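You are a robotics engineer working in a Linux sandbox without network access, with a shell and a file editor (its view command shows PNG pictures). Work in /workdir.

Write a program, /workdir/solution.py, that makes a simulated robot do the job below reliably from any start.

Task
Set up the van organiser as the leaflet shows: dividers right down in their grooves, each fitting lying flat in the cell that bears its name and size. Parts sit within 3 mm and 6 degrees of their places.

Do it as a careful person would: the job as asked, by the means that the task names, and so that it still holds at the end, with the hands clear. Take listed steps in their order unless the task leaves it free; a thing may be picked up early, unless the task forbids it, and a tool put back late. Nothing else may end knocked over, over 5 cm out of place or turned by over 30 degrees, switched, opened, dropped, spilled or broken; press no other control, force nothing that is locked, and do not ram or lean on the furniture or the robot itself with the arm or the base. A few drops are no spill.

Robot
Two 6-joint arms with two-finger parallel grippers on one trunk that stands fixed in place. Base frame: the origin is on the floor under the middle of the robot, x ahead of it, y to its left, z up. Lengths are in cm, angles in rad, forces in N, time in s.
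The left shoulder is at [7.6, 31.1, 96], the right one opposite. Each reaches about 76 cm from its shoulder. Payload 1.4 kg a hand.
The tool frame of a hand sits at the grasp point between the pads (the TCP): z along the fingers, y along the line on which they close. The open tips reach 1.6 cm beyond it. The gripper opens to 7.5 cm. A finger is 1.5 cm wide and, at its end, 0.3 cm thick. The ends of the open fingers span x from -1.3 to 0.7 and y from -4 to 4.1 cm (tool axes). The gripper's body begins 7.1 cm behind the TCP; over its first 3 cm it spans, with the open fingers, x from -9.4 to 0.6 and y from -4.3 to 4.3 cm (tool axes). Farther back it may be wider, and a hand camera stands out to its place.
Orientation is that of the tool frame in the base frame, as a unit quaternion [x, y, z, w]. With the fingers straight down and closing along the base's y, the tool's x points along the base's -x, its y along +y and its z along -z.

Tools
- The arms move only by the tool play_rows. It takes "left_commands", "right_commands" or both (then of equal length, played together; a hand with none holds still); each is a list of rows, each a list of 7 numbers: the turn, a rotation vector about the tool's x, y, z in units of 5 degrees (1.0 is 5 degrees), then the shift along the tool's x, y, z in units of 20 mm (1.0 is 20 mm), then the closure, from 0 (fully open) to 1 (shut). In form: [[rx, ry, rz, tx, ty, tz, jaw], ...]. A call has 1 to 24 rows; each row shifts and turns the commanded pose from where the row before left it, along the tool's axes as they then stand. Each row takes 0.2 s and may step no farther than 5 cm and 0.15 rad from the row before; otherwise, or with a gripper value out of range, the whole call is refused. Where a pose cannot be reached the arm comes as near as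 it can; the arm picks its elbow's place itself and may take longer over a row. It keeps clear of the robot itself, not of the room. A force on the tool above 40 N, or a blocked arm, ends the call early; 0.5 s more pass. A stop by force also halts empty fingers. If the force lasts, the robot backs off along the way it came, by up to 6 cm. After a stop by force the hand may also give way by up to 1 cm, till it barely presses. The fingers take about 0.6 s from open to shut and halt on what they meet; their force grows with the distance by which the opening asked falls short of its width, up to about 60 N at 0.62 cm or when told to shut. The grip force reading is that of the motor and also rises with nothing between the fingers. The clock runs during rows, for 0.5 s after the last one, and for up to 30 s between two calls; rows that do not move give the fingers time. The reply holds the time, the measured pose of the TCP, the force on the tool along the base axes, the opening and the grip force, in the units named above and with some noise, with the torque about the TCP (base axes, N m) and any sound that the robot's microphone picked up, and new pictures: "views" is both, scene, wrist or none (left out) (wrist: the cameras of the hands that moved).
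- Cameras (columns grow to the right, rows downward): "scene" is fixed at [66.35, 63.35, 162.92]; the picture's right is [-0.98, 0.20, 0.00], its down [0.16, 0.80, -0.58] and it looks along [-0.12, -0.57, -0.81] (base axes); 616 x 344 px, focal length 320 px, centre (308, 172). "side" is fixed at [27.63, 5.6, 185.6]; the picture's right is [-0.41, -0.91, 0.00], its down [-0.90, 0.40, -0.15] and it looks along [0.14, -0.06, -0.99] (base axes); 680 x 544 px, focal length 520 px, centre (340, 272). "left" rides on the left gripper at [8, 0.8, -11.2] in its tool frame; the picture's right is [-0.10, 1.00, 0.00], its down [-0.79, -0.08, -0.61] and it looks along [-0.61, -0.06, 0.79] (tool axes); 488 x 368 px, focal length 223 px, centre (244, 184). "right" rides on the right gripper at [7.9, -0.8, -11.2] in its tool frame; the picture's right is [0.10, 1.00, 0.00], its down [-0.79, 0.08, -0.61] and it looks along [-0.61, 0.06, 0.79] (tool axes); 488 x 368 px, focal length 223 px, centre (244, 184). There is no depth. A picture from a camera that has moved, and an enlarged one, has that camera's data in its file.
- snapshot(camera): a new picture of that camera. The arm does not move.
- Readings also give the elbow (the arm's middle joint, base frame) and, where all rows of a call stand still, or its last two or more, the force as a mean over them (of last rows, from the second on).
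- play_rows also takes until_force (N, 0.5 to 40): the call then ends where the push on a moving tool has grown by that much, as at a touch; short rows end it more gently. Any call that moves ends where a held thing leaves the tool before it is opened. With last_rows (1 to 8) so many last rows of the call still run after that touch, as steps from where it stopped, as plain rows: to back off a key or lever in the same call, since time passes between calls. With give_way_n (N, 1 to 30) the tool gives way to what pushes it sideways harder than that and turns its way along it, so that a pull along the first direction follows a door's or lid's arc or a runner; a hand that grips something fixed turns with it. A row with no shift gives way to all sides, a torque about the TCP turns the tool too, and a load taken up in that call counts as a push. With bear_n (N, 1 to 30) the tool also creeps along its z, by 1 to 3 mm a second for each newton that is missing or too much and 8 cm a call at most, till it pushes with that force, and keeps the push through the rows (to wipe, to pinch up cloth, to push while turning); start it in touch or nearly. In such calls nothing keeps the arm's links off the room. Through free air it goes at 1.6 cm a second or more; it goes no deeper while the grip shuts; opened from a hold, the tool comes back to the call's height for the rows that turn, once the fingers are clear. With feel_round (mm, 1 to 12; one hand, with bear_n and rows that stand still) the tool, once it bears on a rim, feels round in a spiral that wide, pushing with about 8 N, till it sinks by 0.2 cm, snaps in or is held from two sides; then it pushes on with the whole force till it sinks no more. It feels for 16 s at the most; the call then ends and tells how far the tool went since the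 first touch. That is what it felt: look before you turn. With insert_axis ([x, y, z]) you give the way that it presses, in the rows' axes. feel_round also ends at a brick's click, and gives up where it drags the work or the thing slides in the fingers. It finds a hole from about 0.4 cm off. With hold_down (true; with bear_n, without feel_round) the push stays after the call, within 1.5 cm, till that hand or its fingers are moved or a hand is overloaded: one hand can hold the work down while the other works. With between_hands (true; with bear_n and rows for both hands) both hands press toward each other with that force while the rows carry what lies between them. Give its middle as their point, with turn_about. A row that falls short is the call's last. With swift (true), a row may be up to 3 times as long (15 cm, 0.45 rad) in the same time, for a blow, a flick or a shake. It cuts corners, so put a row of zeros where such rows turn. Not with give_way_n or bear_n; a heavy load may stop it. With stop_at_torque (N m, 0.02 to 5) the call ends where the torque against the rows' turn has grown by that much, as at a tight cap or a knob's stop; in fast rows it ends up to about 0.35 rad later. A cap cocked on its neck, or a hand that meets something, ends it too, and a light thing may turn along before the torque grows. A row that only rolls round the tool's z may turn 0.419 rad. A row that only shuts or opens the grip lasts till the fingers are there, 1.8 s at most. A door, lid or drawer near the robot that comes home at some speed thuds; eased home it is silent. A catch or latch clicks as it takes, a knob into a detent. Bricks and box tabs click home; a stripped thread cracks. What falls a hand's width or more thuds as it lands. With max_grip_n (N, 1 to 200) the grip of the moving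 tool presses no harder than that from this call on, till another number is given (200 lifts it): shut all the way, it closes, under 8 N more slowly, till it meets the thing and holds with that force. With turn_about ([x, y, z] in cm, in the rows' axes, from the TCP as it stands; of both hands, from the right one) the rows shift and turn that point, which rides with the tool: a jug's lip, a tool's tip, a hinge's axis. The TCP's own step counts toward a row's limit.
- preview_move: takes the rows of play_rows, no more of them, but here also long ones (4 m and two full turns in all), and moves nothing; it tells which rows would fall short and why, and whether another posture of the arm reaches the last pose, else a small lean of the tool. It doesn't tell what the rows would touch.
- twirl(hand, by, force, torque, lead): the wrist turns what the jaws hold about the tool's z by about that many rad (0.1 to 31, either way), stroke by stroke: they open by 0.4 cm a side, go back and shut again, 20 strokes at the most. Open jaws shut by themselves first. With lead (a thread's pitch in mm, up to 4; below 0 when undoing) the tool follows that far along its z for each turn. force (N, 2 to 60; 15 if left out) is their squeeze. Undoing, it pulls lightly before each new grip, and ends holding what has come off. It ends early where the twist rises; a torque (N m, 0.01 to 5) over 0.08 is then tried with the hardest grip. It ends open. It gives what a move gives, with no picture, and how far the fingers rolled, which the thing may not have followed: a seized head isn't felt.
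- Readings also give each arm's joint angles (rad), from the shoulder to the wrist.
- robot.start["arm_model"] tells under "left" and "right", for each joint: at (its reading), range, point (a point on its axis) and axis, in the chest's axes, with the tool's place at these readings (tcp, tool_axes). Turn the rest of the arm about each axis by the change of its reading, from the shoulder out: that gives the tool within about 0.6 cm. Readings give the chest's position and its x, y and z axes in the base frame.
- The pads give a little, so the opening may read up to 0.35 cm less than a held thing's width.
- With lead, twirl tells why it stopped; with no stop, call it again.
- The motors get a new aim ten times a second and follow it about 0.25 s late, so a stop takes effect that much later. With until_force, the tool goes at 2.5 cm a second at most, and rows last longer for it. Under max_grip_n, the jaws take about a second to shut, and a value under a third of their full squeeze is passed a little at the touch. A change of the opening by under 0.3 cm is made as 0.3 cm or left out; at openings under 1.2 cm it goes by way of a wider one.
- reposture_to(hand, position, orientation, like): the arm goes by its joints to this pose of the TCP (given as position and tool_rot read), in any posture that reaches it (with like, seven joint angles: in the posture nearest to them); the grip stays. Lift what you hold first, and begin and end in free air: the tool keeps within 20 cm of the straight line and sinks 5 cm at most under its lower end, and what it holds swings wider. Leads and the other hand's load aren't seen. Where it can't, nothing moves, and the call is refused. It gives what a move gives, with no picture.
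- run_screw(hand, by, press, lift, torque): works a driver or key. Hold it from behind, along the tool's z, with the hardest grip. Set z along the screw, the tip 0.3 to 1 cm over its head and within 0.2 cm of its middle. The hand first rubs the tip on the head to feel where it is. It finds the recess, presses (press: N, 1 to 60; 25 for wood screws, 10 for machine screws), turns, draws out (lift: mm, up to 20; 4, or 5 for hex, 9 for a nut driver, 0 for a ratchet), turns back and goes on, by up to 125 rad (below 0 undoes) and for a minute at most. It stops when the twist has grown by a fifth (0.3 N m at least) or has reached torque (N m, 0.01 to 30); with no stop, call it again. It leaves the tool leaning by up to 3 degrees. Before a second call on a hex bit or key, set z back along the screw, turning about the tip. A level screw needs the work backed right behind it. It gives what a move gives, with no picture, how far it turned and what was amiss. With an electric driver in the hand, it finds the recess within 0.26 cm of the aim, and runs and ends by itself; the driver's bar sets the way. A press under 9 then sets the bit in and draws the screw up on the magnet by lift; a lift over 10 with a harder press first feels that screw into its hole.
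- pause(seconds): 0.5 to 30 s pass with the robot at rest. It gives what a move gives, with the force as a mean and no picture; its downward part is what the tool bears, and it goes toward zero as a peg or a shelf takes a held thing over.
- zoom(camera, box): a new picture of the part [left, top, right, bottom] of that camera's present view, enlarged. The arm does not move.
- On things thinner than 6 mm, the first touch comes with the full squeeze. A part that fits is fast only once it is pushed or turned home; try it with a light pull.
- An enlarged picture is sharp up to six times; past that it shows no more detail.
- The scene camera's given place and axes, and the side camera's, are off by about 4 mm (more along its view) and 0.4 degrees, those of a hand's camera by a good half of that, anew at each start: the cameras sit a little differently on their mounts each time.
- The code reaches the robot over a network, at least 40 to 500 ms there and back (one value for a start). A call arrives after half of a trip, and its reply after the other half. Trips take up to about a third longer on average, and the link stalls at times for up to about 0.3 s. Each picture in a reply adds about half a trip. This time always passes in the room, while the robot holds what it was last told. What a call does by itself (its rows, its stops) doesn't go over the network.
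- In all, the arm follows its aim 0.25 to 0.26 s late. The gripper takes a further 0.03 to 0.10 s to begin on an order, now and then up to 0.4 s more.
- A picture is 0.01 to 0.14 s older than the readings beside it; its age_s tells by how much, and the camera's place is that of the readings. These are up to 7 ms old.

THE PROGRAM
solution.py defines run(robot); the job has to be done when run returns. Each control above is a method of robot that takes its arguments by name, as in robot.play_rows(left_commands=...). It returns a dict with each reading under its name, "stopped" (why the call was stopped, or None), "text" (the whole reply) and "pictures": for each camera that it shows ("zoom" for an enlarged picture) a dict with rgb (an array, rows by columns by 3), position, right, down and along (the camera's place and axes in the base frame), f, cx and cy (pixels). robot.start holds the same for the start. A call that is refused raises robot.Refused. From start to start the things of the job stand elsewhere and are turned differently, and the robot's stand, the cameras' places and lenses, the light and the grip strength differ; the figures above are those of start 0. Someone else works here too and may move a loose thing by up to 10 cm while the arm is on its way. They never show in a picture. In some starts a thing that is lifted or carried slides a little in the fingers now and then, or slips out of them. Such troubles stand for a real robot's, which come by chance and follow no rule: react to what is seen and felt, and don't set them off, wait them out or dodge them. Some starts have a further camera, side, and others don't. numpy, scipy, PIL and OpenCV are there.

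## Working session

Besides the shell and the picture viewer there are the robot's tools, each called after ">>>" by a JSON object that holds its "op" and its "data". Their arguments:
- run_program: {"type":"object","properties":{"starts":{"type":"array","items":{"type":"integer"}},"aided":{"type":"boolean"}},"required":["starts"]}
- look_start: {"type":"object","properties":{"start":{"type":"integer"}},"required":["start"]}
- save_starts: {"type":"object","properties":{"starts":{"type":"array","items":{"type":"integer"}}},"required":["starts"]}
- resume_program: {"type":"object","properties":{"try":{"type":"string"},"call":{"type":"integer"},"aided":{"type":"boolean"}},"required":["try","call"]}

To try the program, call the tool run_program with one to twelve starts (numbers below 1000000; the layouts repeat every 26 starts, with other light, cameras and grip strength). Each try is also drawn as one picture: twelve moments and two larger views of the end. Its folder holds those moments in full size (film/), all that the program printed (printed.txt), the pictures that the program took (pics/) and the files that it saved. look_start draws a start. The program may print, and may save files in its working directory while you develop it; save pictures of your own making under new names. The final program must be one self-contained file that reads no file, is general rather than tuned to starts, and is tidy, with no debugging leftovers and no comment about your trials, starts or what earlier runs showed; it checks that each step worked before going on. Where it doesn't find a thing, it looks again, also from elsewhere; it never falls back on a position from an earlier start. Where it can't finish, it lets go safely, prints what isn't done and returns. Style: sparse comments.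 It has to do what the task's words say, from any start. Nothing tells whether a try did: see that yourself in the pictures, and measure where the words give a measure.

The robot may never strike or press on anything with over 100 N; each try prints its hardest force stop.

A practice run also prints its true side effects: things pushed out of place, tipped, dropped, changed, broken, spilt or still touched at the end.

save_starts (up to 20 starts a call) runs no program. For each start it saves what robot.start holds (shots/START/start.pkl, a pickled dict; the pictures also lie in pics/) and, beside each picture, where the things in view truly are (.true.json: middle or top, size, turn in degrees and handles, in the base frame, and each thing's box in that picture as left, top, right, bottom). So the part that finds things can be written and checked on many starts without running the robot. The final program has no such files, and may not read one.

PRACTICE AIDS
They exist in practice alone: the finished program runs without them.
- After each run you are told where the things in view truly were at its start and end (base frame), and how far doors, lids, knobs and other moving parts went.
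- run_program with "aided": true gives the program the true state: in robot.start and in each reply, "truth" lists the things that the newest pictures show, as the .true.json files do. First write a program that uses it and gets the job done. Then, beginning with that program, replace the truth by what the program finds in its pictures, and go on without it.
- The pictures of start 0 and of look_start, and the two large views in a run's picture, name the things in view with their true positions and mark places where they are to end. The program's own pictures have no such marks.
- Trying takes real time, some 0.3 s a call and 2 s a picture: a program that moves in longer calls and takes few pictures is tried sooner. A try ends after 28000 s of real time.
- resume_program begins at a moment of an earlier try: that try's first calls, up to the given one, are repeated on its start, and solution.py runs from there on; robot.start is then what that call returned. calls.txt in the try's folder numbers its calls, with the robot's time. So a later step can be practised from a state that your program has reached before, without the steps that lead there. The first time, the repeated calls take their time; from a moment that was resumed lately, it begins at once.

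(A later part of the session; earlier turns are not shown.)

```bash
cd /workdir; for r in 018_start3 018_start7; do echo == $r; grep -n "^PUT\|TROUBLE\|DONE\|MOVED\|STOP\|LOST\|ROUND\|FIND\|MISSING\|REFUS" runs/$r/log.txt | cut -c1-170; done
```

```text
== 018_start3
39:ROUND
44:PUT divider left 0.9 from [-8.4 23.2  1.8] to [  5.3 -11.9   2.2] w 0.2 z [ 0.72  0.01 -0.69] 236.8
66:DONE divider 1 343.3
71:PUT divider left 0.2 from [-8.5 26.6  1.9] to [ 5.1 -2.9  2.2] w 0.2 z [ 0.5   0.   -0.87] 365.3
93:DONE divider 1 456.2
98:PUT divider left 0.1 from [-8.5 30.2  2. ] to [5.  6.2 2.2] w 0.2 z [ 0.31 -0.   -0.95] 476.8
120:DONE divider 1 570.4
125:PUT divider left 0.1 from [-8.5 33.7  1.7] to [-4.9 -6.1  2.2] w 0.2 z [ 0.32 -0.02 -0.95] 584.5
147:PUT divider right 0.1 from [-5.4 -6.3  2.6] to [-5.5 -6.2  2.2] w 0.2 z [ 0.18 -0.01 -0.98] 675.9
170:DONE divider 2 779.4
175:PUT divider left 0.1 from [-8.7 36.9  1.9] to [-5.4  3.3  2.2] w 0.2 z [ 0.17 -0.   -0.99] 800.5
197:DONE divider 1 887.0
202:PUT divider left 0.1 from [-8.5 40.3  1.9] to [-5.5 11.9  2.2] w 0.2 z [ 0.17  0.01 -0.98] 903.9
224:DONE divider 1 991.1
227:PUT cross 22 left 4.8 from [-12.9 -40.2   1.4] to [ 1.5 36.   1.3] w 2.596 z [ 0.37 -0.79 -0.5 ] 1005.6
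234:      look left no tray [  0   0  25 226] MISSING
235:TROUBLE placing cross 22 the tray has moved
237:FIND TRAY [-0.47  0.03  0.  ] False
238:      look left no tray [  0   0  39 150] MISSING
239:TROUBLE placing cross 22 the tray has moved
241:FIND TRAY [-0.48  0.04  0.  ] False
244:      look left no tray [  0   0  26 187] MISSING
245:TROUBLE placing cross 22 the tray has moved
247:FIND TRAY [-0.5   0.05  0.  ] False
250:      look left no tray [  0   0  23 178] MISSING
251:TROUBLE placing cross 22 the tray has moved
253:FIND TRAY [-0.49  0.02  0.  ] False
254:      look left no tray [  0   0  34 153] MISSING
255:TROUBLE placing cross 22 the tray has moved
257:FIND TRAY [-0.5   0.02  0.  ] False
265:PUT cross 22 left 4.2 from [ -2.5 -25.    1.2] to [-0.5 31.   1.3] w 2.596 z [ 0.72 -0.23 -0.65] 1233.9
279:PUT cross 22 left 1.2 from [-0.9 30.7  1.2] to [ 4.8 12.   1.7] w 2.596 z [ 0.17  0.19 -0.97] 1317.8
293:DONE cross 22 3 1386.7
296:PUT tee 22 right 4.4 from [  1.3 -36.    1.2] to [ -6.5 -11.7   1.7] w 2.596 z [-0.1  -0.23 -0.97] 1401.7
310:PUT tee 22 left 1.7 from [ -6.7 -11.5   1.6] to [3.5 1.5 1.7] w 2.596 z [ 0.39 -0.18 -0.9 ] 1468.1
324:DONE tee 22 2 1537.9
327:PUT elbow 22 left 3.6 from [14.9 28.5  1.2] to [-12.8  -5.5   1.3] w 2.596 z [ 0.35  0.14 -0.93] 1544.7
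341:PUT elbow 22 right 2.0 from [-12.9  -5.6   1.1] to [ 3.6 -6.3  1.7] w 2.596 z [ 0.14 -0.31 -0.94] 1610.5
355:PUT elbow 22 right 1.3 from [ 3.6 -6.7  1.6] to [ 3.6 -6.1  1.7] w 2.596 z [ 0.02  0.33 -0.94] 1691.5
369:PUT elbow 22 right 1.3 from [ 3.7 -6.1  1.6] to [ 3.6 -6.1  1.7] w 2.596 z [ 0.02  0.45 -0.89] 1747.1
383:DONE elbow 22 4 1797.2
386:PUT coupling 22 right 1.4 from [-15.7 -12.1   1.2] to [  4.8 -15.    1.7] w 2.596 z [ 0.24 -0.16 -0.96] 1804.2
400:PUT coupling 22 right 2.5 from [  4.4 -14.8   1.6] to [  5.  -15.    1.7] w 2.596 z [ 0.15  0.04 -0.99] 1874.9
414:DONE coupling 22 2 1923.7
417:PUT cross 15 right 1.8 from [-12.  -24.7   1. ] to [ -5.2 -12.    1.4] w 1.93 z [ 0.22  0.08 -0.97] 1930.5
431:DONE cross 15 1 1979.7
436:PUT tee 15 right 5.3 from [ 15.6 -36.7   0.8] to [-15.2  18.2   1. ] w 1.93 z [ 0.39 -0.56 -0.73] 1993.0
444:MOVED large cross [ 4.8 12.   1.7] -> [ 4.  12.9  1.7] 0 -180.0
445:MOVED small cross [ -5.3 -11.9   1.4] -> [ -6.  -11.1   1.4] 0 90.0
446:MOVED large coupling [  4.8 -15.1   1.7] -> [  4.2 -14.7   1.7] 22 180.0
447:MOVED large elbow [ 5.  -7.6  1.7] -> [ 4.2 -6.8  1.7] 0 -90.0
448:MOVED van organiser [-0.2  0.   2. ] -> [-1.   0.9  2. ] 0 -90.0
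449:MOVED large tee [4.9 1.6 1.7] -> [4.1 2.5 1.7] 0 -89.0
456:PUT tee 15 left 1.9 from [-15.3  18.3   0.9] to [-6.6 -0.5  1.4] w 1.93 z [ 0.1  -0.21 -0.97] 2080.7
461:TROUBLE tee 15 the tee 15 lies differently
464:PUT tee 15 right 3.1 from [-15.3  18.2   0.9] to [-7.5 -0.5  1.4] w 1.93 z [ 0.58  0.34 -0.74] 2101.8
478:PUT tee 15 right 1.8 from [-7.3 -0.6  1.4] to [-7.5 -0.6  1.4] w 1.93 z [ 0.24 -0.02 -0.97] 2190.2
492:DONE tee 15 4 2246.9
495:PUT elbow 15 right 7.5 from [ 15.6 -27.6   0.4] to [ -7.4 -37.5   1. ] w 1.93 z [ 0.57 -0.39 -0.72] 2254.1
509:PUT elbow 15 right 2.4 from [ -6.8 -37.5   1. ] to [-7.5  9.7  1.4] w 1.93 z [ 0.21  0.5  -0.84] 2323.0
523:PUT elbow 15 left 2.0 from [-7.5  9.9  1.2] to [-7.3 10.1  1.4] w 1.93 z [ 0.   -0.32 -0.95] 2410.8
537:DONE elbow 15 3 2460.1
540:PUT coupling 15 left 1.9 from [12.  21.8  1. ] to [-6.  15.8  1.4] w 1.93 z [ 0.39 -0.04 -0.92] 2466.6
554:DONE coupling 15 1 2528.6
555:ROUND
560:DONE divider 0 2558.0
565:DONE divider 0 2571.4
570:DONE divider 0 2593.4
575:DONE divider 0 2614.2
580:DONE divider 0 2631.7
585:DONE divider 0 2648.8
588:DONE cross 22 0 2653.9
591:DONE tee 22 0 2659.4
594:PUT elbow 22 right 1.3 from [ 2.8 -5.6  1.5] to [ 2.6 -5.4  1.7] w 2.596 z [ 0.01  0.33 -0.94] 2665.0
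608:DONE elbow 22 1 2747.8
611:PUT coupling 22 right 3.4 from [  4.2 -14.6   1.6] to [  4.  -13.9   1.7] w 2.596 z [ 0.21 -0.21 -0.95] 2752.8
625:PUT coupling 22 right 3.4 from [  3.6 -14.7   1.6] to [  4.1 -14.    1.7] w 2.596 z [ 0.2  -0.15 -0.97] 2818.4
673:PUT coupling 22 right 1.7 from [  3.6 -12.1   1.9] to [  4.1 -14.    1.7] w 2.596 z [ 0.35  0.01 -0.94] 2944.2
681:MOVED large cross [ 4.  13.   1.7] -> [ 3.9 12.6  1.7] 0 180.0
682:MOVED large elbow [ 4.  -6.6  1.7] -> [ 3.9 -7.   1.7] 0 -88.0
683:MOVED small elbow [-6.2  8.5  1.4] -> [-6.3  8.1  1.4] 0 -90.0
686:MOVED small cross [ -6.1 -11.3   1.4] -> [ -5.2 -11.6   1.4] 0 91.0
687:MOVED small tee [-6.1 -0.8  1.4] -> [-5.5 -1.1  1.4] 0 -89.0
688:MOVED large elbow [ 3.9 -7.   1.7] -> [ 4.6 -6.9  1.7] 0 -87.0
689:MOVED van organiser [-1.1  0.7  2. ] -> [-0.6  0.6  2. ] 0 -88.0
690:MOVED small elbow [-6.3  8.1  1.4] -> [-5.9  7.9  1.4] 0 -88.0
691:MOVED large tee [4.1 2.2 1.7] -> [4.6 2.2 1.7] 0 -88.0
694:TROUBLE placing coupling 22 the coupling 22 does not go down
696:MOVED small cross [ -5.2 -11.6   1.4] -> [ -4.7 -11.7   1.4] 0 92.0
697:MOVED large elbow [ 4.6 -6.9  1.7] -> [ 5.1 -6.9  1.7] 0 -86.0
698:MOVED van organiser [-0.6  0.6  2. ] -> [-0.2  0.6  2. ] 0 -87.0
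703:STOP right None "clock: 3027.7\nleft_position: [21.95, 46.93, 100.62]\nleft_tool_rot: [-0.009, 1.0, -0.003, 0.005]\nleft_wrist_force: [0.1, 0.4, -0.2]\nleft_mean forc
704:      look right [32.97 14.3  -0.39] [137 198 246 307] MISSING
705:MOVED small coupling [-5.8 15.4  1.4] -> [-7.1 14.9  1.4] 17 178.0
706:MOVED large cross [ 4.3 12.7  1.7] -> [ 2.7 11.2  1.7] 0 178.0
707:MOVED small cross [ -4.6 -11.7   1.4] -> [ -8.1 -12.3   1.4] 0 88.0
708:MOVED small tee [-5.1 -1.2  1.4] -> [-7.7 -1.8  1.4] 0 -92.0
709:MOVED large elbow [ 5.2 -6.9  1.7] -> [ 2.1 -8.3  1.7] 0 -90.0
710:MOVED van organiser [-0.2  0.6  2. ] -> [-2.8 -0.5  2. ] 0 -92.0
711:MOVED small elbow [-5.6  7.8  1.4] -> [-7.6  7.1  1.4] 0 -92.0
712:MOVED large tee [5.  2.3 1.7] -> [2.5 0.9 1.7] 0 -91.0
716:PUT coupling 22 right 2.7 from [  1.8 -15.6   1.6] to [  1.9 -15.6   1.7] w 2.596 z [ 0.39  0.06 -0.92] 3050.4
722:TROUBLE coupling 22 the hand met something
812:DONE coupling 22 4 3359.4
815:DONE cross 15 0 3366.4
818:DONE tee 15 0 3372.7
821:DONE elbow 15 0 3390.0
824:PUT coupling 15 left 1.8 from [-6.9 15.1  1.3] to [-7.1 14.9  1.4] w 1.93 z [ 0.16  0.01 -0.99] 3396.2
== 018_start7
39:ROUND
44:PUT divider left 1.7 from [-8.5 23.   1.9] to [-5.1  9.   2.2] w 0.2 z [ 0.17  0.   -0.98] 197.9
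66:PUT divider right 0.6 from [-5.   9.   2.2] to [  5.1 -12.    2.2] w 0.2 z [ 0.67 -0.   -0.74] 264.4
89:DONE divider 2 356.7
94:PUT divider left 0.5 from [-8.6 26.5  1.9] to [ 4.8 -3.   2.2] w 0.2 z [ 0.67 -0.   -0.75] 373.7
116:DONE divider 1 462.0
121:PUT divider left 0.3 from [-8.6 29.9  2. ] to [4.8 5.7 2.2] w 0.2 z [ 0.5   0.   -0.87] 475.8
143:DONE divider 1 549.4
148:PUT divider left 0.2 from [-8.6 33.3  2.1] to [-5.2 -6.4  2.2] w 0.2 z [ 0.5   0.   -0.87] 560.2
161:TROUBLE placing divider the divider is not in its groove
177:DONE divider 1 656.5
182:PUT divider left 0.1 from [-8.5 36.7  2.1] to [-5.4  2.7  2.2] w 0.2 z [ 0.24  0.   -0.97] 668.7
204:DONE divider 1 739.2
209:PUT divider left 0.1 from [-8.5 40.1  2.1] to [-5.4 11.7  2.2] w 0.2 z [ 0.17  0.   -0.99] 750.1
231:DONE divider 1 815.4
234:PUT cross 22 left 2.9 from [-17.7 -31.7   0.9] to [ 4.7 11.7  1.7] w 2.596 z [ 0.6  -0.44 -0.67] 826.9
248:DONE cross 22 1 893.7
251:PUT tee 22 left 4.7 from [-15.1 -18.3   1.2] to [ 1.4 24.7  1.3] w 2.596 z [ 0.29 -0.35 -0.89] 906.8
265:PUT tee 22 left 2.4 from [ 1.1 24.3  1.3] to [3.5 1.2 1.7] w 2.596 z [ 0.54 -0.3  -0.79] 961.4
279:DONE tee 22 2 1015.4
282:PUT elbow 22 left 5.9 from [ 7.7 31.5  1.3] to [-13.8 -26.3   1.3] w 2.596 z [ 0.58  0.37 -0.72] 1020.6
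296:PUT elbow 22 right 3.4 from [-13.7 -26.    1.2] to [ 3.6 -6.7  1.7] w 2.596 z [-0.05  0.61 -0.79] 1089.2
310:PUT elbow 22 right 4.2 from [ 3.9 -6.5  1.6] to [ 3.7 -6.6  1.7] w 2.596 z [ 0.63  0.09 -0.77] 1145.3
324:PUT elbow 22 right 4.5 from [ 4.2 -6.4  1.6] to [ 3.8 -6.5  1.7] w 2.596 z [ 0.63  0.05 -0.77] 1187.2
338:PUT elbow 22 right 4.0 from [ 3.8 -6.8  1.6] to [ 3.7 -6.5  1.7] w 2.596 z [ 0.62  0.01 -0.78] 1227.2
352:DONE elbow 22 5 1270.5
355:PUT coupling 22 right 2.0 from [-15.6 -42.4   1.3] to [  5.  -15.3   1.7] w 2.596 z [ 0.37 -0.17 -0.91] 1276.2
371:DONE coupling 22 1 1327.7
374:PUT cross 15 right 1.9 from [ -1.  -25.7   1. ] to [ -5.2 -12.5   1.4] w 1.93 z [ 0.24  0.02 -0.97] 1332.3
381:STOP right stopped in row 7 (right hand): the held thing left the tool; the commanded pose is now the measured one "clock: 1349.4\nleft_position: [22.06, 47.5, 100.6]
382:TROUBLE cross 15 the arm was stopped
401:PUT cross 15 right 2.0 from [ -0.8 -25.6   0.9] to [ -5.3 -12.4   1.4] w 1.93 z [ 0.3   0.02 -0.95] 1387.5
415:DONE cross 15 2 1424.5
418:PUT tee 15 right 5.4 from [  5.8 -36.4   0.9] to [-15.2  -3.2   1. ] w 1.93 z [ 0.42 -0.01 -0.91] 1429.4
432:PUT tee 15 left 2.1 from [-15.3  -3.3   0.9] to [-6.6 -1.8  1.4] w 1.93 z [ 0.16 -0.01 -0.99] 1479.9
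446:DONE tee 15 2 1532.6
449:PUT elbow 15 right 5.0 from [ 12.  -24.    0.8] to [-6.7  8.5  1.4] w 1.93 z [ 0.73 -0.17 -0.67] 1547.7
463:DONE elbow 15 1 1607.7
466:PUT coupling 15 left 6.8 from [18.6 32.4 -0.4] to [-14.5   7.    1. ] w 1.93 z [ 0.7  -0.29 -0.66] 1612.7
500:PUT coupling 15 left 1.8 from [-14.5   8.3   0.9] to [-5.3 14.7  1.4] w 1.93 z [ 0.03 -0.1  -0.99] 1696.0
514:DONE coupling 15 2 1743.1
515:ROUND
520:DONE divider 0 1770.8
525:DONE divider 0 1795.8
530:DONE divider 0 1821.7
535:PUT divider right 0.2 from [-4.9 -6.3  2.5] to [-4.9 -6.1  2.2] w 0.2 z [ 0.37  0.01 -0.93] 1832.5
558:DONE divider 1 1899.7
563:DONE divider 0 1910.9
568:DONE divider 0 1930.3
571:DONE cross 22 0 1935.0
574:DONE tee 22 0 1938.6
577:DONE elbow 22 0 1942.4
580:DONE coupling 22 0 1957.8
583:DONE cross 15 0 1961.5
586:DONE tee 15 0 1965.1
589:DONE elbow 15 0 1979.8
592:DONE coupling 15 0 1983.7
593:ROUND
598:DONE divider 0 2011.2
603:PUT divider left 0.9 from [ 5.2 -3.1  2.5] to [ 5.2 -2.9  2.2] w 0.2 z [ 0.72  0.01 -0.69] 2036.3
622:TROUBLE placing divider the divider is not in its groove
630:TROUBLE placing divider the divider is not in its groove
646:DONE divider 1 2175.1
651:DONE divider 0 2192.3
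656:DONE divider 0 2202.7
661:DONE divider 0 2214.6
666:DONE divider 0 2225.2
669:DONE cross 22 0 2229.0
672:DONE tee 22 0 2232.6
675:DONE elbow 22 0 2236.4
678:DONE coupling 22 0 2252.9
681:DONE cross 15 0 2256.8
684:DONE tee 15 0 2260.5
687:DONE elbow 15 0 2275.3
690:DONE coupling 15 0 2279.4
691:ROUND
696:DONE divider 0 2306.9
701:DONE divider 0 2331.8
706:DONE divider 0 2357.7
711:DONE divider 0 2370.3
716:DONE divider 0 2382.4
721:DONE divider 0 2401.6
724:DONE cross 22 0 2406.3
727:DONE tee 22 0 2409.9
730:DONE elbow 22 0 2413.8
733:DONE coupling 22 0 2429.6
736:PUT cross 15 right 2.0 from [ -5.3 -12.2   1.3] to [ -5.5 -12.3   1.4] w 1.93 z [ 0.01  0.3  -0.95] 2433.3
750:DONE cross 15 1 2479.6
753:DONE tee 15 0 2483.2
756:DONE elbow 15 0 2497.5
759:DONE coupling 15 0 2500.9
```

View /workdir/runs/018_start3/film.png

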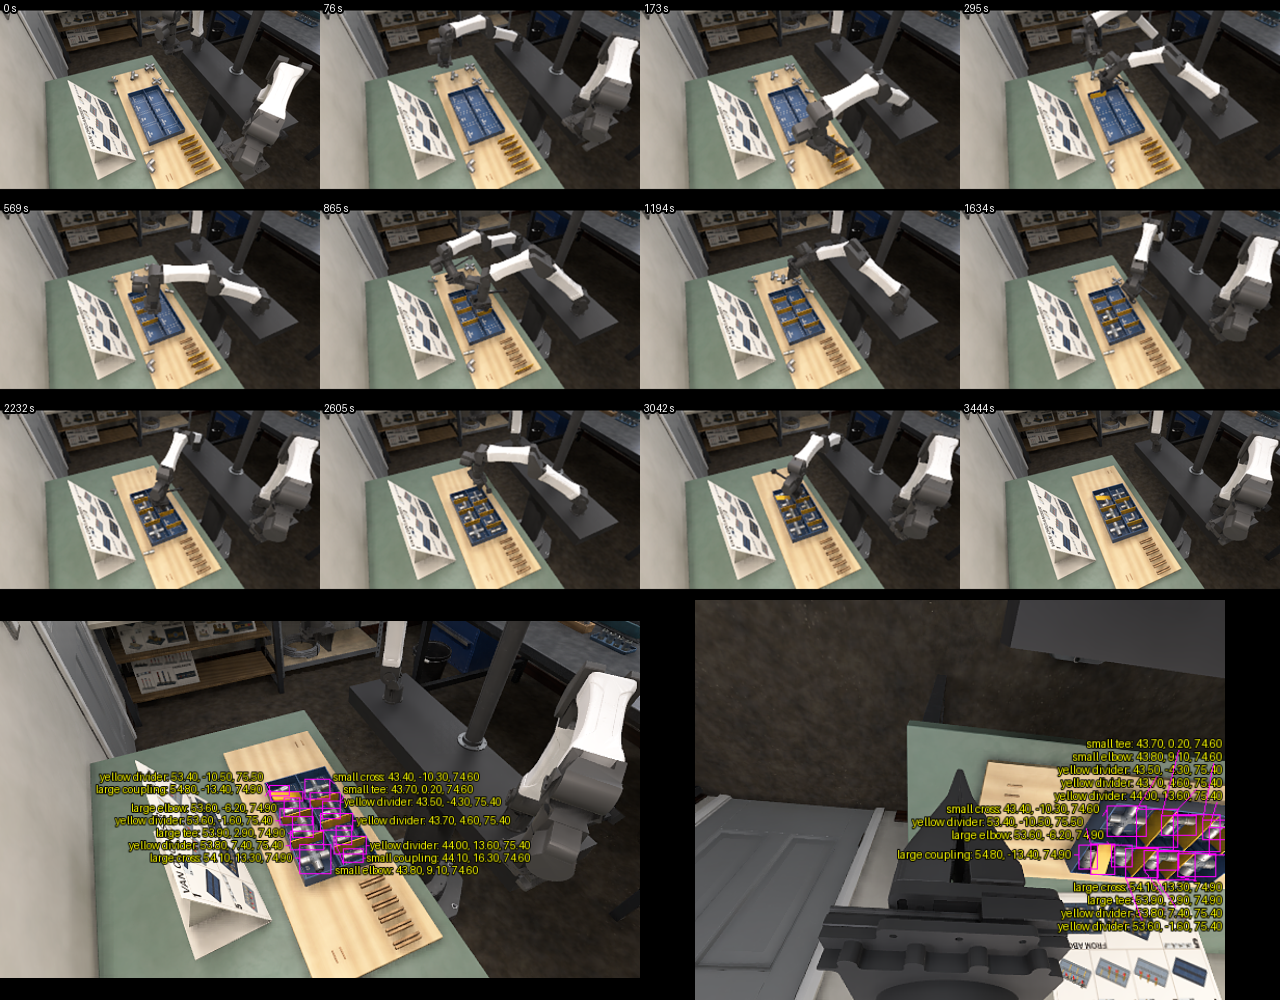

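```bash
cd /workdir; sed -n '341,414p' runs/018_start3/log.txt | grep -v "  look" | cut -c1-190; echo ....; sed -n '436,456p;589,722p' runs/018_start3/log.txt | grep -v "  look\|cover\|stray\|MOVED" | cut -c1-190
```

```text
PUT elbow 22 right 2.0 from [-12.9  -5.6   1.1] to [ 3.6 -6.3  1.7] w 2.596 z [ 0.14 -0.31 -0.94] 1610.5
    99 home elbow 22 0.64 d [ 0.4  0.3  0.7  0.2 -0.   0.1] ERR [-0.2 -0.8 -1.2] yaw -0.0 tilt 1/0
    100 home elbow 22 0.62 d [-0.3  1.3 -0.6  0.9  0.3 -1.7] ERR [ 0.9 -1.3 -2.1] yaw -1.8 tilt 2/0
    at [ 0.8 -0.3 -0.4 -0.3 -0.4  0.3]
    shut 2.48 2.596 [ 0.4  0.2  0.1 -0.4 -0.6  0.5]
    101 grip elbow 22 0.63 d [ 0.9  1.5  1.4  0.7  1.7 -1.4] ERR [ 0.8  2.9 -2.1] yaw -0.6 tilt 2/2 tray [0.5 0.5] -0.1/0
    102 grip elbow 22 0.71 d [-0.4  0.1 -0.2 -0.  -0.   0.2] ERR [ 0.4  2.5 -2. ] yaw -0.8 tilt 1/3 tray [0.2 0.1] -0.1/0
    down [-0.2 -0.3  0.9 -0.4  0.4 -0.7] [-6.8, -3.0, 2.0]
    103 inspect elbow 22 0.88 d [ 0.2 -6.4 -1.2  0.3  0.5 -0.5] ERR [ 0.7  0.6 -1.4] yaw 0.4 tilt 1/0 tray [0.3 1.2] -0.1/0
PUT elbow 22 right 1.3 from [ 3.6 -6.7  1.6] to [ 3.6 -6.1  1.7] w 2.596 z [ 0.02  0.33 -0.94] 1691.5
    104 home elbow 22 0.73 d [-0.1  0.3  0.7 -0.1 -0.2  0.2] ERR [ 0.9 -0.2 -0.7] yaw 0.6 tilt 0/0 tray [0.5 0. ] -0.1/0
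    105 home elbow 22 0.60 d [-0.  -0.2  0.3  0.2  0.3  0.4] ERR [ 0.7  0.2 -0.5] yaw 1.0 tilt 1/0 tray [0.2 0.5] -0.1/0
    at [ 0.6  0.2  0.8 -0.2  0.2  0.2]
    shut 2.48 2.596 [ 0.8  0.4  1.1 -0.2  0.3  0.2]
    106 grip elbow 22 0.66 d [ 0.9  1.   0.8  2.8  2.1 -1.7] ERR [ 1.3  1.7 -0.7] yaw -1.3 tilt 4/0 tray [0.4 0.6] -0.1/0
    107 grip elbow 22 0.61 d [-0.5  0.2 -0.7 -0.6 -0.   0.5] ERR [ 0.1  1.8 -1.2] yaw -0.8 tilt 1/4 tray [-0.1  0. ] -0.2/0
    down [ 0.5  0.5 -0.  -0.3 -0.4  0. ] [2.2, 1.6, -4.2]
    108 inspect elbow 22 0.93 d [ 1.5 -0.4 -1.1  0.1  0.4  1.7] ERR [ 0.5  1.3 -1.3] yaw -0.4 tilt 0/0 tray [0.4 1.4] -0.2/0
PUT elbow 22 right 1.3 from [ 3.7 -6.1  1.6] to [ 3.6 -6.1  1.7] w 2.596 z [ 0.02  0.45 -0.89] 1747.1
    109 home elbow 22 0.72 d [-0.2  0.1  0.7  0.7 -0.3  0.3] ERR [ 0.4  0.2 -0.6] yaw -0.2 tilt 1/0 tray [0.5 0.2] -0.2/0
    110 home elbow 22 0.66 d [ 0.3  0.6 -0.2  0.3  0.5 -0.3] ERR [-0.4  0.4 -1. ] yaw -0.3 tilt 1/0 tray [-0.7 -0.3] -0.0/0
    at [ 0.4 -0.9  0.9  0.1 -0.1 -0. ]
    shut 2.48 2.596 [ 1.1 -0.5  1.8  0.1 -0.1  0.1]
    111 grip elbow 22 0.70 d [ 0.1  0.5  0.6  0.7  0.6 -0.1] ERR [ 0.1  0.8 -0.8] yaw -0.6 tilt 1/1 tray [-0.6  0.4] -0.1/0
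    112 grip elbow 22 0.59 d [-0.  -0.1  0.3  0.5  0.2  0. ] ERR [ 0.   0.4 -0.2] yaw -0.3 tilt 0/2 tray [-0.8 -0.1] 0.1/0
    down [ 0.6 -0.4  0.4 -0.2  0.1 -0.1] [-5.4, -1.9, 2.5]
    113 inspect elbow 22 0.92 d [ 1.  -1.6 -1.2  0.1  0.3 -0.1] ERR [ 0.6  0.6 -1.3] yaw -0.3 tilt 0/0 tray [0.3 1.4] -0.2/0
DONE elbow 22 4 1797.2
    114 inspect coupling 22 0.92 d [ 0.   0.2  0.6  0.5  0.1 -0.1] ERR [-0.5 -0.2 -0.6] yaw -0.1 tilt 0/0
PUT coupling 22 right 1.4 from [-15.7 -12.1   1.2] to [  4.8 -15.    1.7] w 2.596 z [ 0.24 -0.16 -0.96] 1804.2
    115 home coupling 22 0.71 d [-2.7 -0.2 -2.  -0.   1.6  0.4] ERR [ 1.7 -1.8 -2.6] yaw 0.3 tilt 1/0
    116 home coupling 22 0.71 d [-1.1 -0.2 -0.4  0.   0.6  0. ] ERR [ 2.7 -2.3 -3. ] yaw 0.3 tilt 2/0
    at [ 0.1 -0.1  1.2  0.2  0.1 -0. ]
    shut 2.48 2.596 [-0.2 -1.5  1.2  0.5  0.  -0.1]
    117 grip coupling 22 0.80 d [-1.6 -0.4  1.5  0.  -0.4  0.4] ERR [ 3.1  0.2 -3.1] yaw 0.1 tilt 1/3 tray [-0.5  0.1] -0.1/0
    118 grip coupling 22 0.84 d [ 0.1 -0.   0.1  0.   0.2 -0.1] ERR [ 3.2  0.2 -3.6] yaw 0.6 tilt 0/3 tray [-1.2  0.6] -0.1/0
    down [ 0.9 -0.2  0.7 -0.4 -0.1  0.3] [10.3, 3.1, -1.7]
    119 inspect coupling 22 0.89 d [ 6.  -2.  -0.7 -0.2 -0.1  0.3] ERR [ 2.2 -0.3 -0.7] yaw 0.2 tilt 0/7 tray [ 2.  -0.2] -0.1/0
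PUT coupling 22 right 2.5 from [  4.4 -14.8   1.6] to [  5.  -15.    1.7] w 2.596 z [ 0.15  0.04 -0.99] 1874.9
    120 home coupling 22 0.82 d [-0.2  0.1  0.1 -0.   0.2 -0. ] ERR [ 0.6 -0.3 -0.6] yaw 0.1 tilt 0/7 tray [0.5 0. ] -0.2/0
    121 home coupling 22 0.81 d [ 0.3 -0.   0.7 -0.  -0.   0. ] ERR [0.4 0.1 0.1] yaw 0.2 tilt 0/7 tray [0.3 0.3] -0.1/0
    at [-0.6  0.1  0.2 -0.1 -0.2 -0. ]
    shut 2.48 2.596 [-0.5  0.2  0.6 -0.1 -0.2 -0. ]
    122 grip coupling 22 0.73 d [-0.6 -0.1 -0.4  0.   0.4 -0. ] ERR [ 2.2 -0.4 -0.9] yaw 0.2 tilt 1/7 tray [1.5 0.4] -0.1/0
    123 grip coupling 22 0.77 d [-0.   0.   0.3 -0.   0.9  0.1] ERR [ 0.3 -0.3 -0.9] yaw 0.2 tilt 1/7 tray [ 0.1 -0.1] -0.1/0
    down [ 0.5 -0.5  0.3  0.2  0.1 -0. ] [-12.7, -3.4, 0.5]
    124 inspect coupling 22 0.89 d [ 0.1  1.  -0.9 -0.5 -0.2 -0.6] ERR [ 3.7 -0.1 -0.9] yaw 0.3 tilt 0/0 tray [ 3.5 -0. ] -0.1/0
DONE coupling 22 2 1923.7
....
PUT tee 15 right 5.3 from [ 15.6 -36.7   0.8] to [-15.2  18.2   1. ] w 1.93 z [ 0.39 -0.56 -0.73] 1993.0
    133 home tee 15 0.67 d [-1.3  1.6  0.1 -0.6  0.3 -0. ] ERR [ 2.1 -1.8  0.1] yaw 0.3 tilt 19/19
    134 home tee 15 0.66 d [ 0.1  1.2 -2.1 -0.7 -0.9 -0.8] ERR [ 2.1 -2.4 -1.9] yaw -0.7 tilt 20/19
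    at [ 0.5 -0.3  0.2  0.2 -0.1  0.2]
    shut 1.8 1.93 [ 1.6 -0.6  0.7  0.2 -0.   0.2]
    135 grip tee 15 0.67 d [ 0.1 -0.4  0.5 -0.5  0.  -0.5] ERR [ 1.5  0.1 -2. ] yaw -0.8 tilt 2/3
    136 grip tee 15 0.92 d [-0.1 -0.3  2.4  3.9 -0.6 -0.2] ERR [ 2.7 -1.2  0.7] yaw -1.3 tilt 5/5
    down [-0.2 -0.5  1.5  1.7 -0.5 -0.6] [-2.4, -5.6, 2.6]
    137 inspect tee 15 0.85 d [-1.  -0.1 -0.3 -0.6  0.7  0.3] ERR [ 0.5  0.8 -0.9] yaw 0.3 tilt 1/0
PUT tee 15 left 1.9 from [-15.3  18.3   0.9] to [-6.6 -0.5  1.4] w 1.93 z [ 0.1  -0.21 -0.97] 2080.7
    186 inspect tee 22 0.88 d [ 0.5 -0.3  0.1 -0.2 -0.3  0. ] ERR [-0.1 -2.  -0.8] yaw 0.1 tilt 1/0 tray [-0.3 -1.6] 0.4/0
DONE tee 22 0 2659.4
    187 inspect elbow 22 0.92 d [ 0.8 -0.7 -0.5 -0.1  0.4  0. ] ERR [-1.  -0.7 -1.9] yaw 0.3 tilt 1/0 tray [-1.8 -0.8] 0.4/0
PUT elbow 22 right 1.3 from [ 2.8 -5.6  1.5] to [ 2.6 -5.4  1.7] w 2.596 z [ 0.01  0.33 -0.94] 2665.0
    188 home elbow 22 0.71 d [-0.1  0.4  0.9  0.3 -0.3  0.3] ERR [ 0.5  1.3 -0.9] yaw 0.5 tilt 1/0 tray [-0.2  0.8] 0.3/0
    189 home elbow 22 0.70 d [ 0.   0.7 -0.5  0.   0.1  0.4] ERR [ 0.7  1.5 -1.5] yaw 1.1 tilt 1/0 tray [ 0.6 -0. ] 0.5/0
    at [-0.4 -0.4 -0.2 -0.4 -0.7  0.2]
    shut 2.44 2.596 [-4.7 -6.5 -4.2  0.8 -1.3 -0.1]
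    190 grip elbow 22 0.67 d [ 0.5  4.4  3.8  3.   1.8 -1.6] ERR [ 1.1  2.9 -1.4] yaw -1.6 tilt 5/1 tray [0.6 0.4] 0.3/0
    191 grip elbow 22 0.64 d [-0.2  0.   0.3  0.3  0.1  0. ] ERR [ 0.7  3.3 -0.6] yaw -2.0 tilt 4/4 tray [0.5 1.4] 0.2/0
    down [-1.4 -0.6 -1.8  0.1  0.   0.4] [4.0, 0.3, 5.9]
    192 inspect elbow 22 0.88 d [-1.  -2.  -1.1  0.1  0.5  1.8] ERR [-0.6  0.4 -1.2] yaw 0.1 tilt 0/0 tray [0.1 0.8] 0.3/0
DONE elbow 22 1 2747.8
    193 inspect coupling 22 0.92 d [-1.9  6.1  0.2 -2.2 -0.2  0.6] ERR [-0.1 -0.4 -0.7] yaw 0.1 tilt 0/24 tray [0.2 0.5] 0.2/0
PUT coupling 22 right 3.4 from [  4.2 -14.6   1.6] to [  4.  -13.9   1.7] w 2.596 z [ 0.21 -0.21 -0.95] 2752.8
    194 home coupling 22 0.72 d [-0.1 -0.2  0.6 -0.   0.6 -0.4] ERR [ 1.2  0.5 -0.2] yaw -0.2 tilt 0/24 tray [1.  1.2] 0.3/0
    195 home coupling 22 0.81 d [-0.1 -0.1  0.   0.  -0.1 -0. ] ERR [ 1.   0.2 -0.2] yaw -0.1 tilt 0/24 tray [0.4 0.6] 0.4/0
    at [-0.3  0.2 -1.3  1.1 -0.6 -0.1]
    shut 2.37 2.596 [-4.2  0.8 -3.9  0.9 -1.2  0.2]
    196 grip coupling 22 0.76 d [-2.4  0.6 -2.6 -0.   0.8  0.2] ERR [ 3.9  0.3 -2.6] yaw 0.5 tilt 0/35 tray [0.9 0.4] 0.3/0
    197 grip coupling 22 0.77 d [-0.1  0.   0.1  0.   0.5  0.1] ERR [ 2.3 -0.2 -2.2] yaw 0.4 tilt 1/36 tray [-0.3 -0.4] 0.3/0
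    down [ 0.2  0.2  0.7  0.4 -0.2 -0.6] [9.3, 3.7, -0.3]
    198 inspect coupling 22 0.89 d [ 5.2  6.6  0.7 -0.2  0.2 -1. ] ERR [ 0.8 -0.8 -0.9] yaw 0.3 tilt 0/60 tray [ 0.7 -0.5] 0.3/0
PUT coupling 22 right 3.4 from [  3.6 -14.7   1.6] to [  4.1 -14.    1.7] w 2.596 z [ 0.2  -0.15 -0.97] 2818.4
    199 home coupling 22 0.72 d [ 0.9  0.7  1.8 -0.  -0.3  1.1] ERR [ 1.  -0.3  0.9] yaw 1.2 tilt 0/60 tray [2.1 0.8] 0.2/0
    200 home coupling 22 0.74 d [ 1.7 -0.4  1.1 -0.  -0.5 -1.3] ERR [-2.3 -0.6  2. ] yaw -0.1 tilt 1/60 tray [0.3 0.1] 0.2/0
    at [ 0.8  0.6  0.6  0.5 -0.  -0.1]
    shut 2.48 2.596 [ 0.7  0.5  0.8  0.4 -0.  -0.1]
    201 grip coupling 22 0.84 d [-6.8  0.7 -5.3  0.1  2.4 -0. ] ERR [ 4.3  0.4 -2.3] yaw 0.5 tilt 2/75 tray [ 1.1 -0. ] 0.3/0
    202 grip coupling 22 0.81 d [ 0.2 -0.1  0.1 -0.1  0.2  0. ] ERR [ 3.  -0.5 -2.8] yaw 0.5 tilt 1/75 tray [-0.7 -0.5] 0.2/0
    down [-0.2 -0.4  0.8 -0.  -0.3  0.3] [-5.8, -1.4, 3.2]
    203 inspect coupling 22 0.36 d [ 3.1  0.5 -1.9 10.  11.1  0.6] ERR [  3.2 -14.8  -2. ] yaw -1.9 tilt 11/5 tray [1.2 0. ] 0.2/0
    204 inspect coupling 22 0.36 d [ 3.1  0.5 -1.9 10.  11.1  0.6] ERR [  3.2 -14.8  -2. ] yaw -1.9 tilt 11/5 tray [1.2 0. ] 0.2/0
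    205 inspect coupling 22 0.63 d [ -2.    2.4  -1.6 -10.5  12.   -1.5] ERR [1.4 4.3 2.3] yaw -3.7 tilt 4/5 tray [1.2 0.2] 0.2/0
    206 inspect coupling 22 0.63 d [ -2.    2.4  -1.6 -10.5  12.   -1.5] ERR [1.4 4.3 2.3] yaw -3.7 tilt 4/5 tray [1.2 0.2] 0.2/0
PUT coupling 22 right 1.7 from [  3.6 -12.1   1.9] to [  4.1 -14.    1.7] w 2.596 z [ 0.35  0.01 -0.94] 2944.2
    207 home coupling 22 0.53 d [ 3.5  4.7 -0.7 -0.   0.2  2.5] ERR [-4.5 -1.   1.4] yaw -1.2 tilt 4/5 tray [-0.9 -0.6] 0.2/0
    208 home coupling 22 0.61 d [-2.   0.2 -1.9 -0.  -1.4  0.6] ERR [-2.5 -1.4 -0.4] yaw -0.6 tilt 3/5 tray [-1.1 -0.8] 0.2/0
    at [-0.2  0.3 -0.6  0.4  0.2  0.2]
    shut 2.71 2.596 [-0.9  0.9 -0.2  0.1  0.1  0. ]
    209 grip coupling 22 0.69 d [-3.6  0.8 -0.8  0.1 -2.1 -0.6] ERR [ 0.1 -0.7 -1.8] yaw -0.3 tilt 2/3 tray [-1.7 -0.7] 0.2/0
    210 grip coupling 22 0.67 d [-0.6 -0.1  1.2 -0.1  4.9 -0. ] ERR [ 1.3  0.  -1.3] yaw -0.2 tilt 8/9 tray [-1.4 -0.2] 1.7/2
    down [-10.5  -3.8   8.6  -0.6   2.8   0.2] [8.0, 3.8, 6.6]
TROUBLE placing coupling 22 the coupling 22 does not go down
    211 grip coupling 22 0.60 d [ 1.9  0.4  5.3 -0.1  8.5  0.2] ERR [-0.  -0.7 -0.7] yaw -0.0 tilt 8/15 tray [-1.8 -1. ] 2.6/3
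    212 grip coupling 22 0.79 d [-0.8  0.3 -0.3 -0.1  8.3 -0.4] ERR [ 2.8  0.4 -1.3] yaw 0.1 tilt 9/9 tray [ 1.2 -0.1] 2.7/3
    down [-3.  -2.1  4.8 -3.8  7.5 -0. ] [9.8, 2.1, 8.9]
STOP right None "clock: 3027.7\nleft_position: [21.95, 46.93, 100.62]\nleft_tool_rot: [-0.009, 1.0, -0.003, 0.005]\nleft_wrist_force: [0.1, 0.4, -0.2]\nleft_mean force: [-0.21, 0.09, -0.14]\
    213 inspect coupling 22 0.52 d [ 0.8 -0.1 -1.3 -6.4 -0.5  8.2] ERR [-15.   -0.9  -1.3] yaw -4.6 tilt 0/23 tray [1.1 0.6] -1.8/-2
    214 inspect coupling 22 0.52 d [ 0.8 -0.1 -1.3 -6.4 -0.5  8.2] ERR [-15.   -0.9  -1.3] yaw -4.6 tilt 0/23 tray [1.1 0.6] -1.8/-2
PUT coupling 22 right 2.7 from [  1.8 -15.6   1.6] to [  1.9 -15.6   1.7] w 2.596 z [ 0.39  0.06 -0.92] 3050.4
    215 home coupling 22 0.48 d [-1.6  0.2 -0.2 -0.  -0.4 -2.4] ERR [-14.6  -1.8  -1.5] yaw -6.9 tilt 0/23 tray [-0.3 -0.4] -1.7/-2
    216 home coupling 22 0.54 d [ 2.7  0.1  0.6 -0.   1.1  0.3] ERR [-18.9  -2.5  -0.9] yaw -6.6 tilt 1/23 tray [-1.  -0.9] -1.7/-2
    at [-6.3  0.5 -7.6 -0.4  0.   0.2]
TROUBLE coupling 22 the hand met something
```

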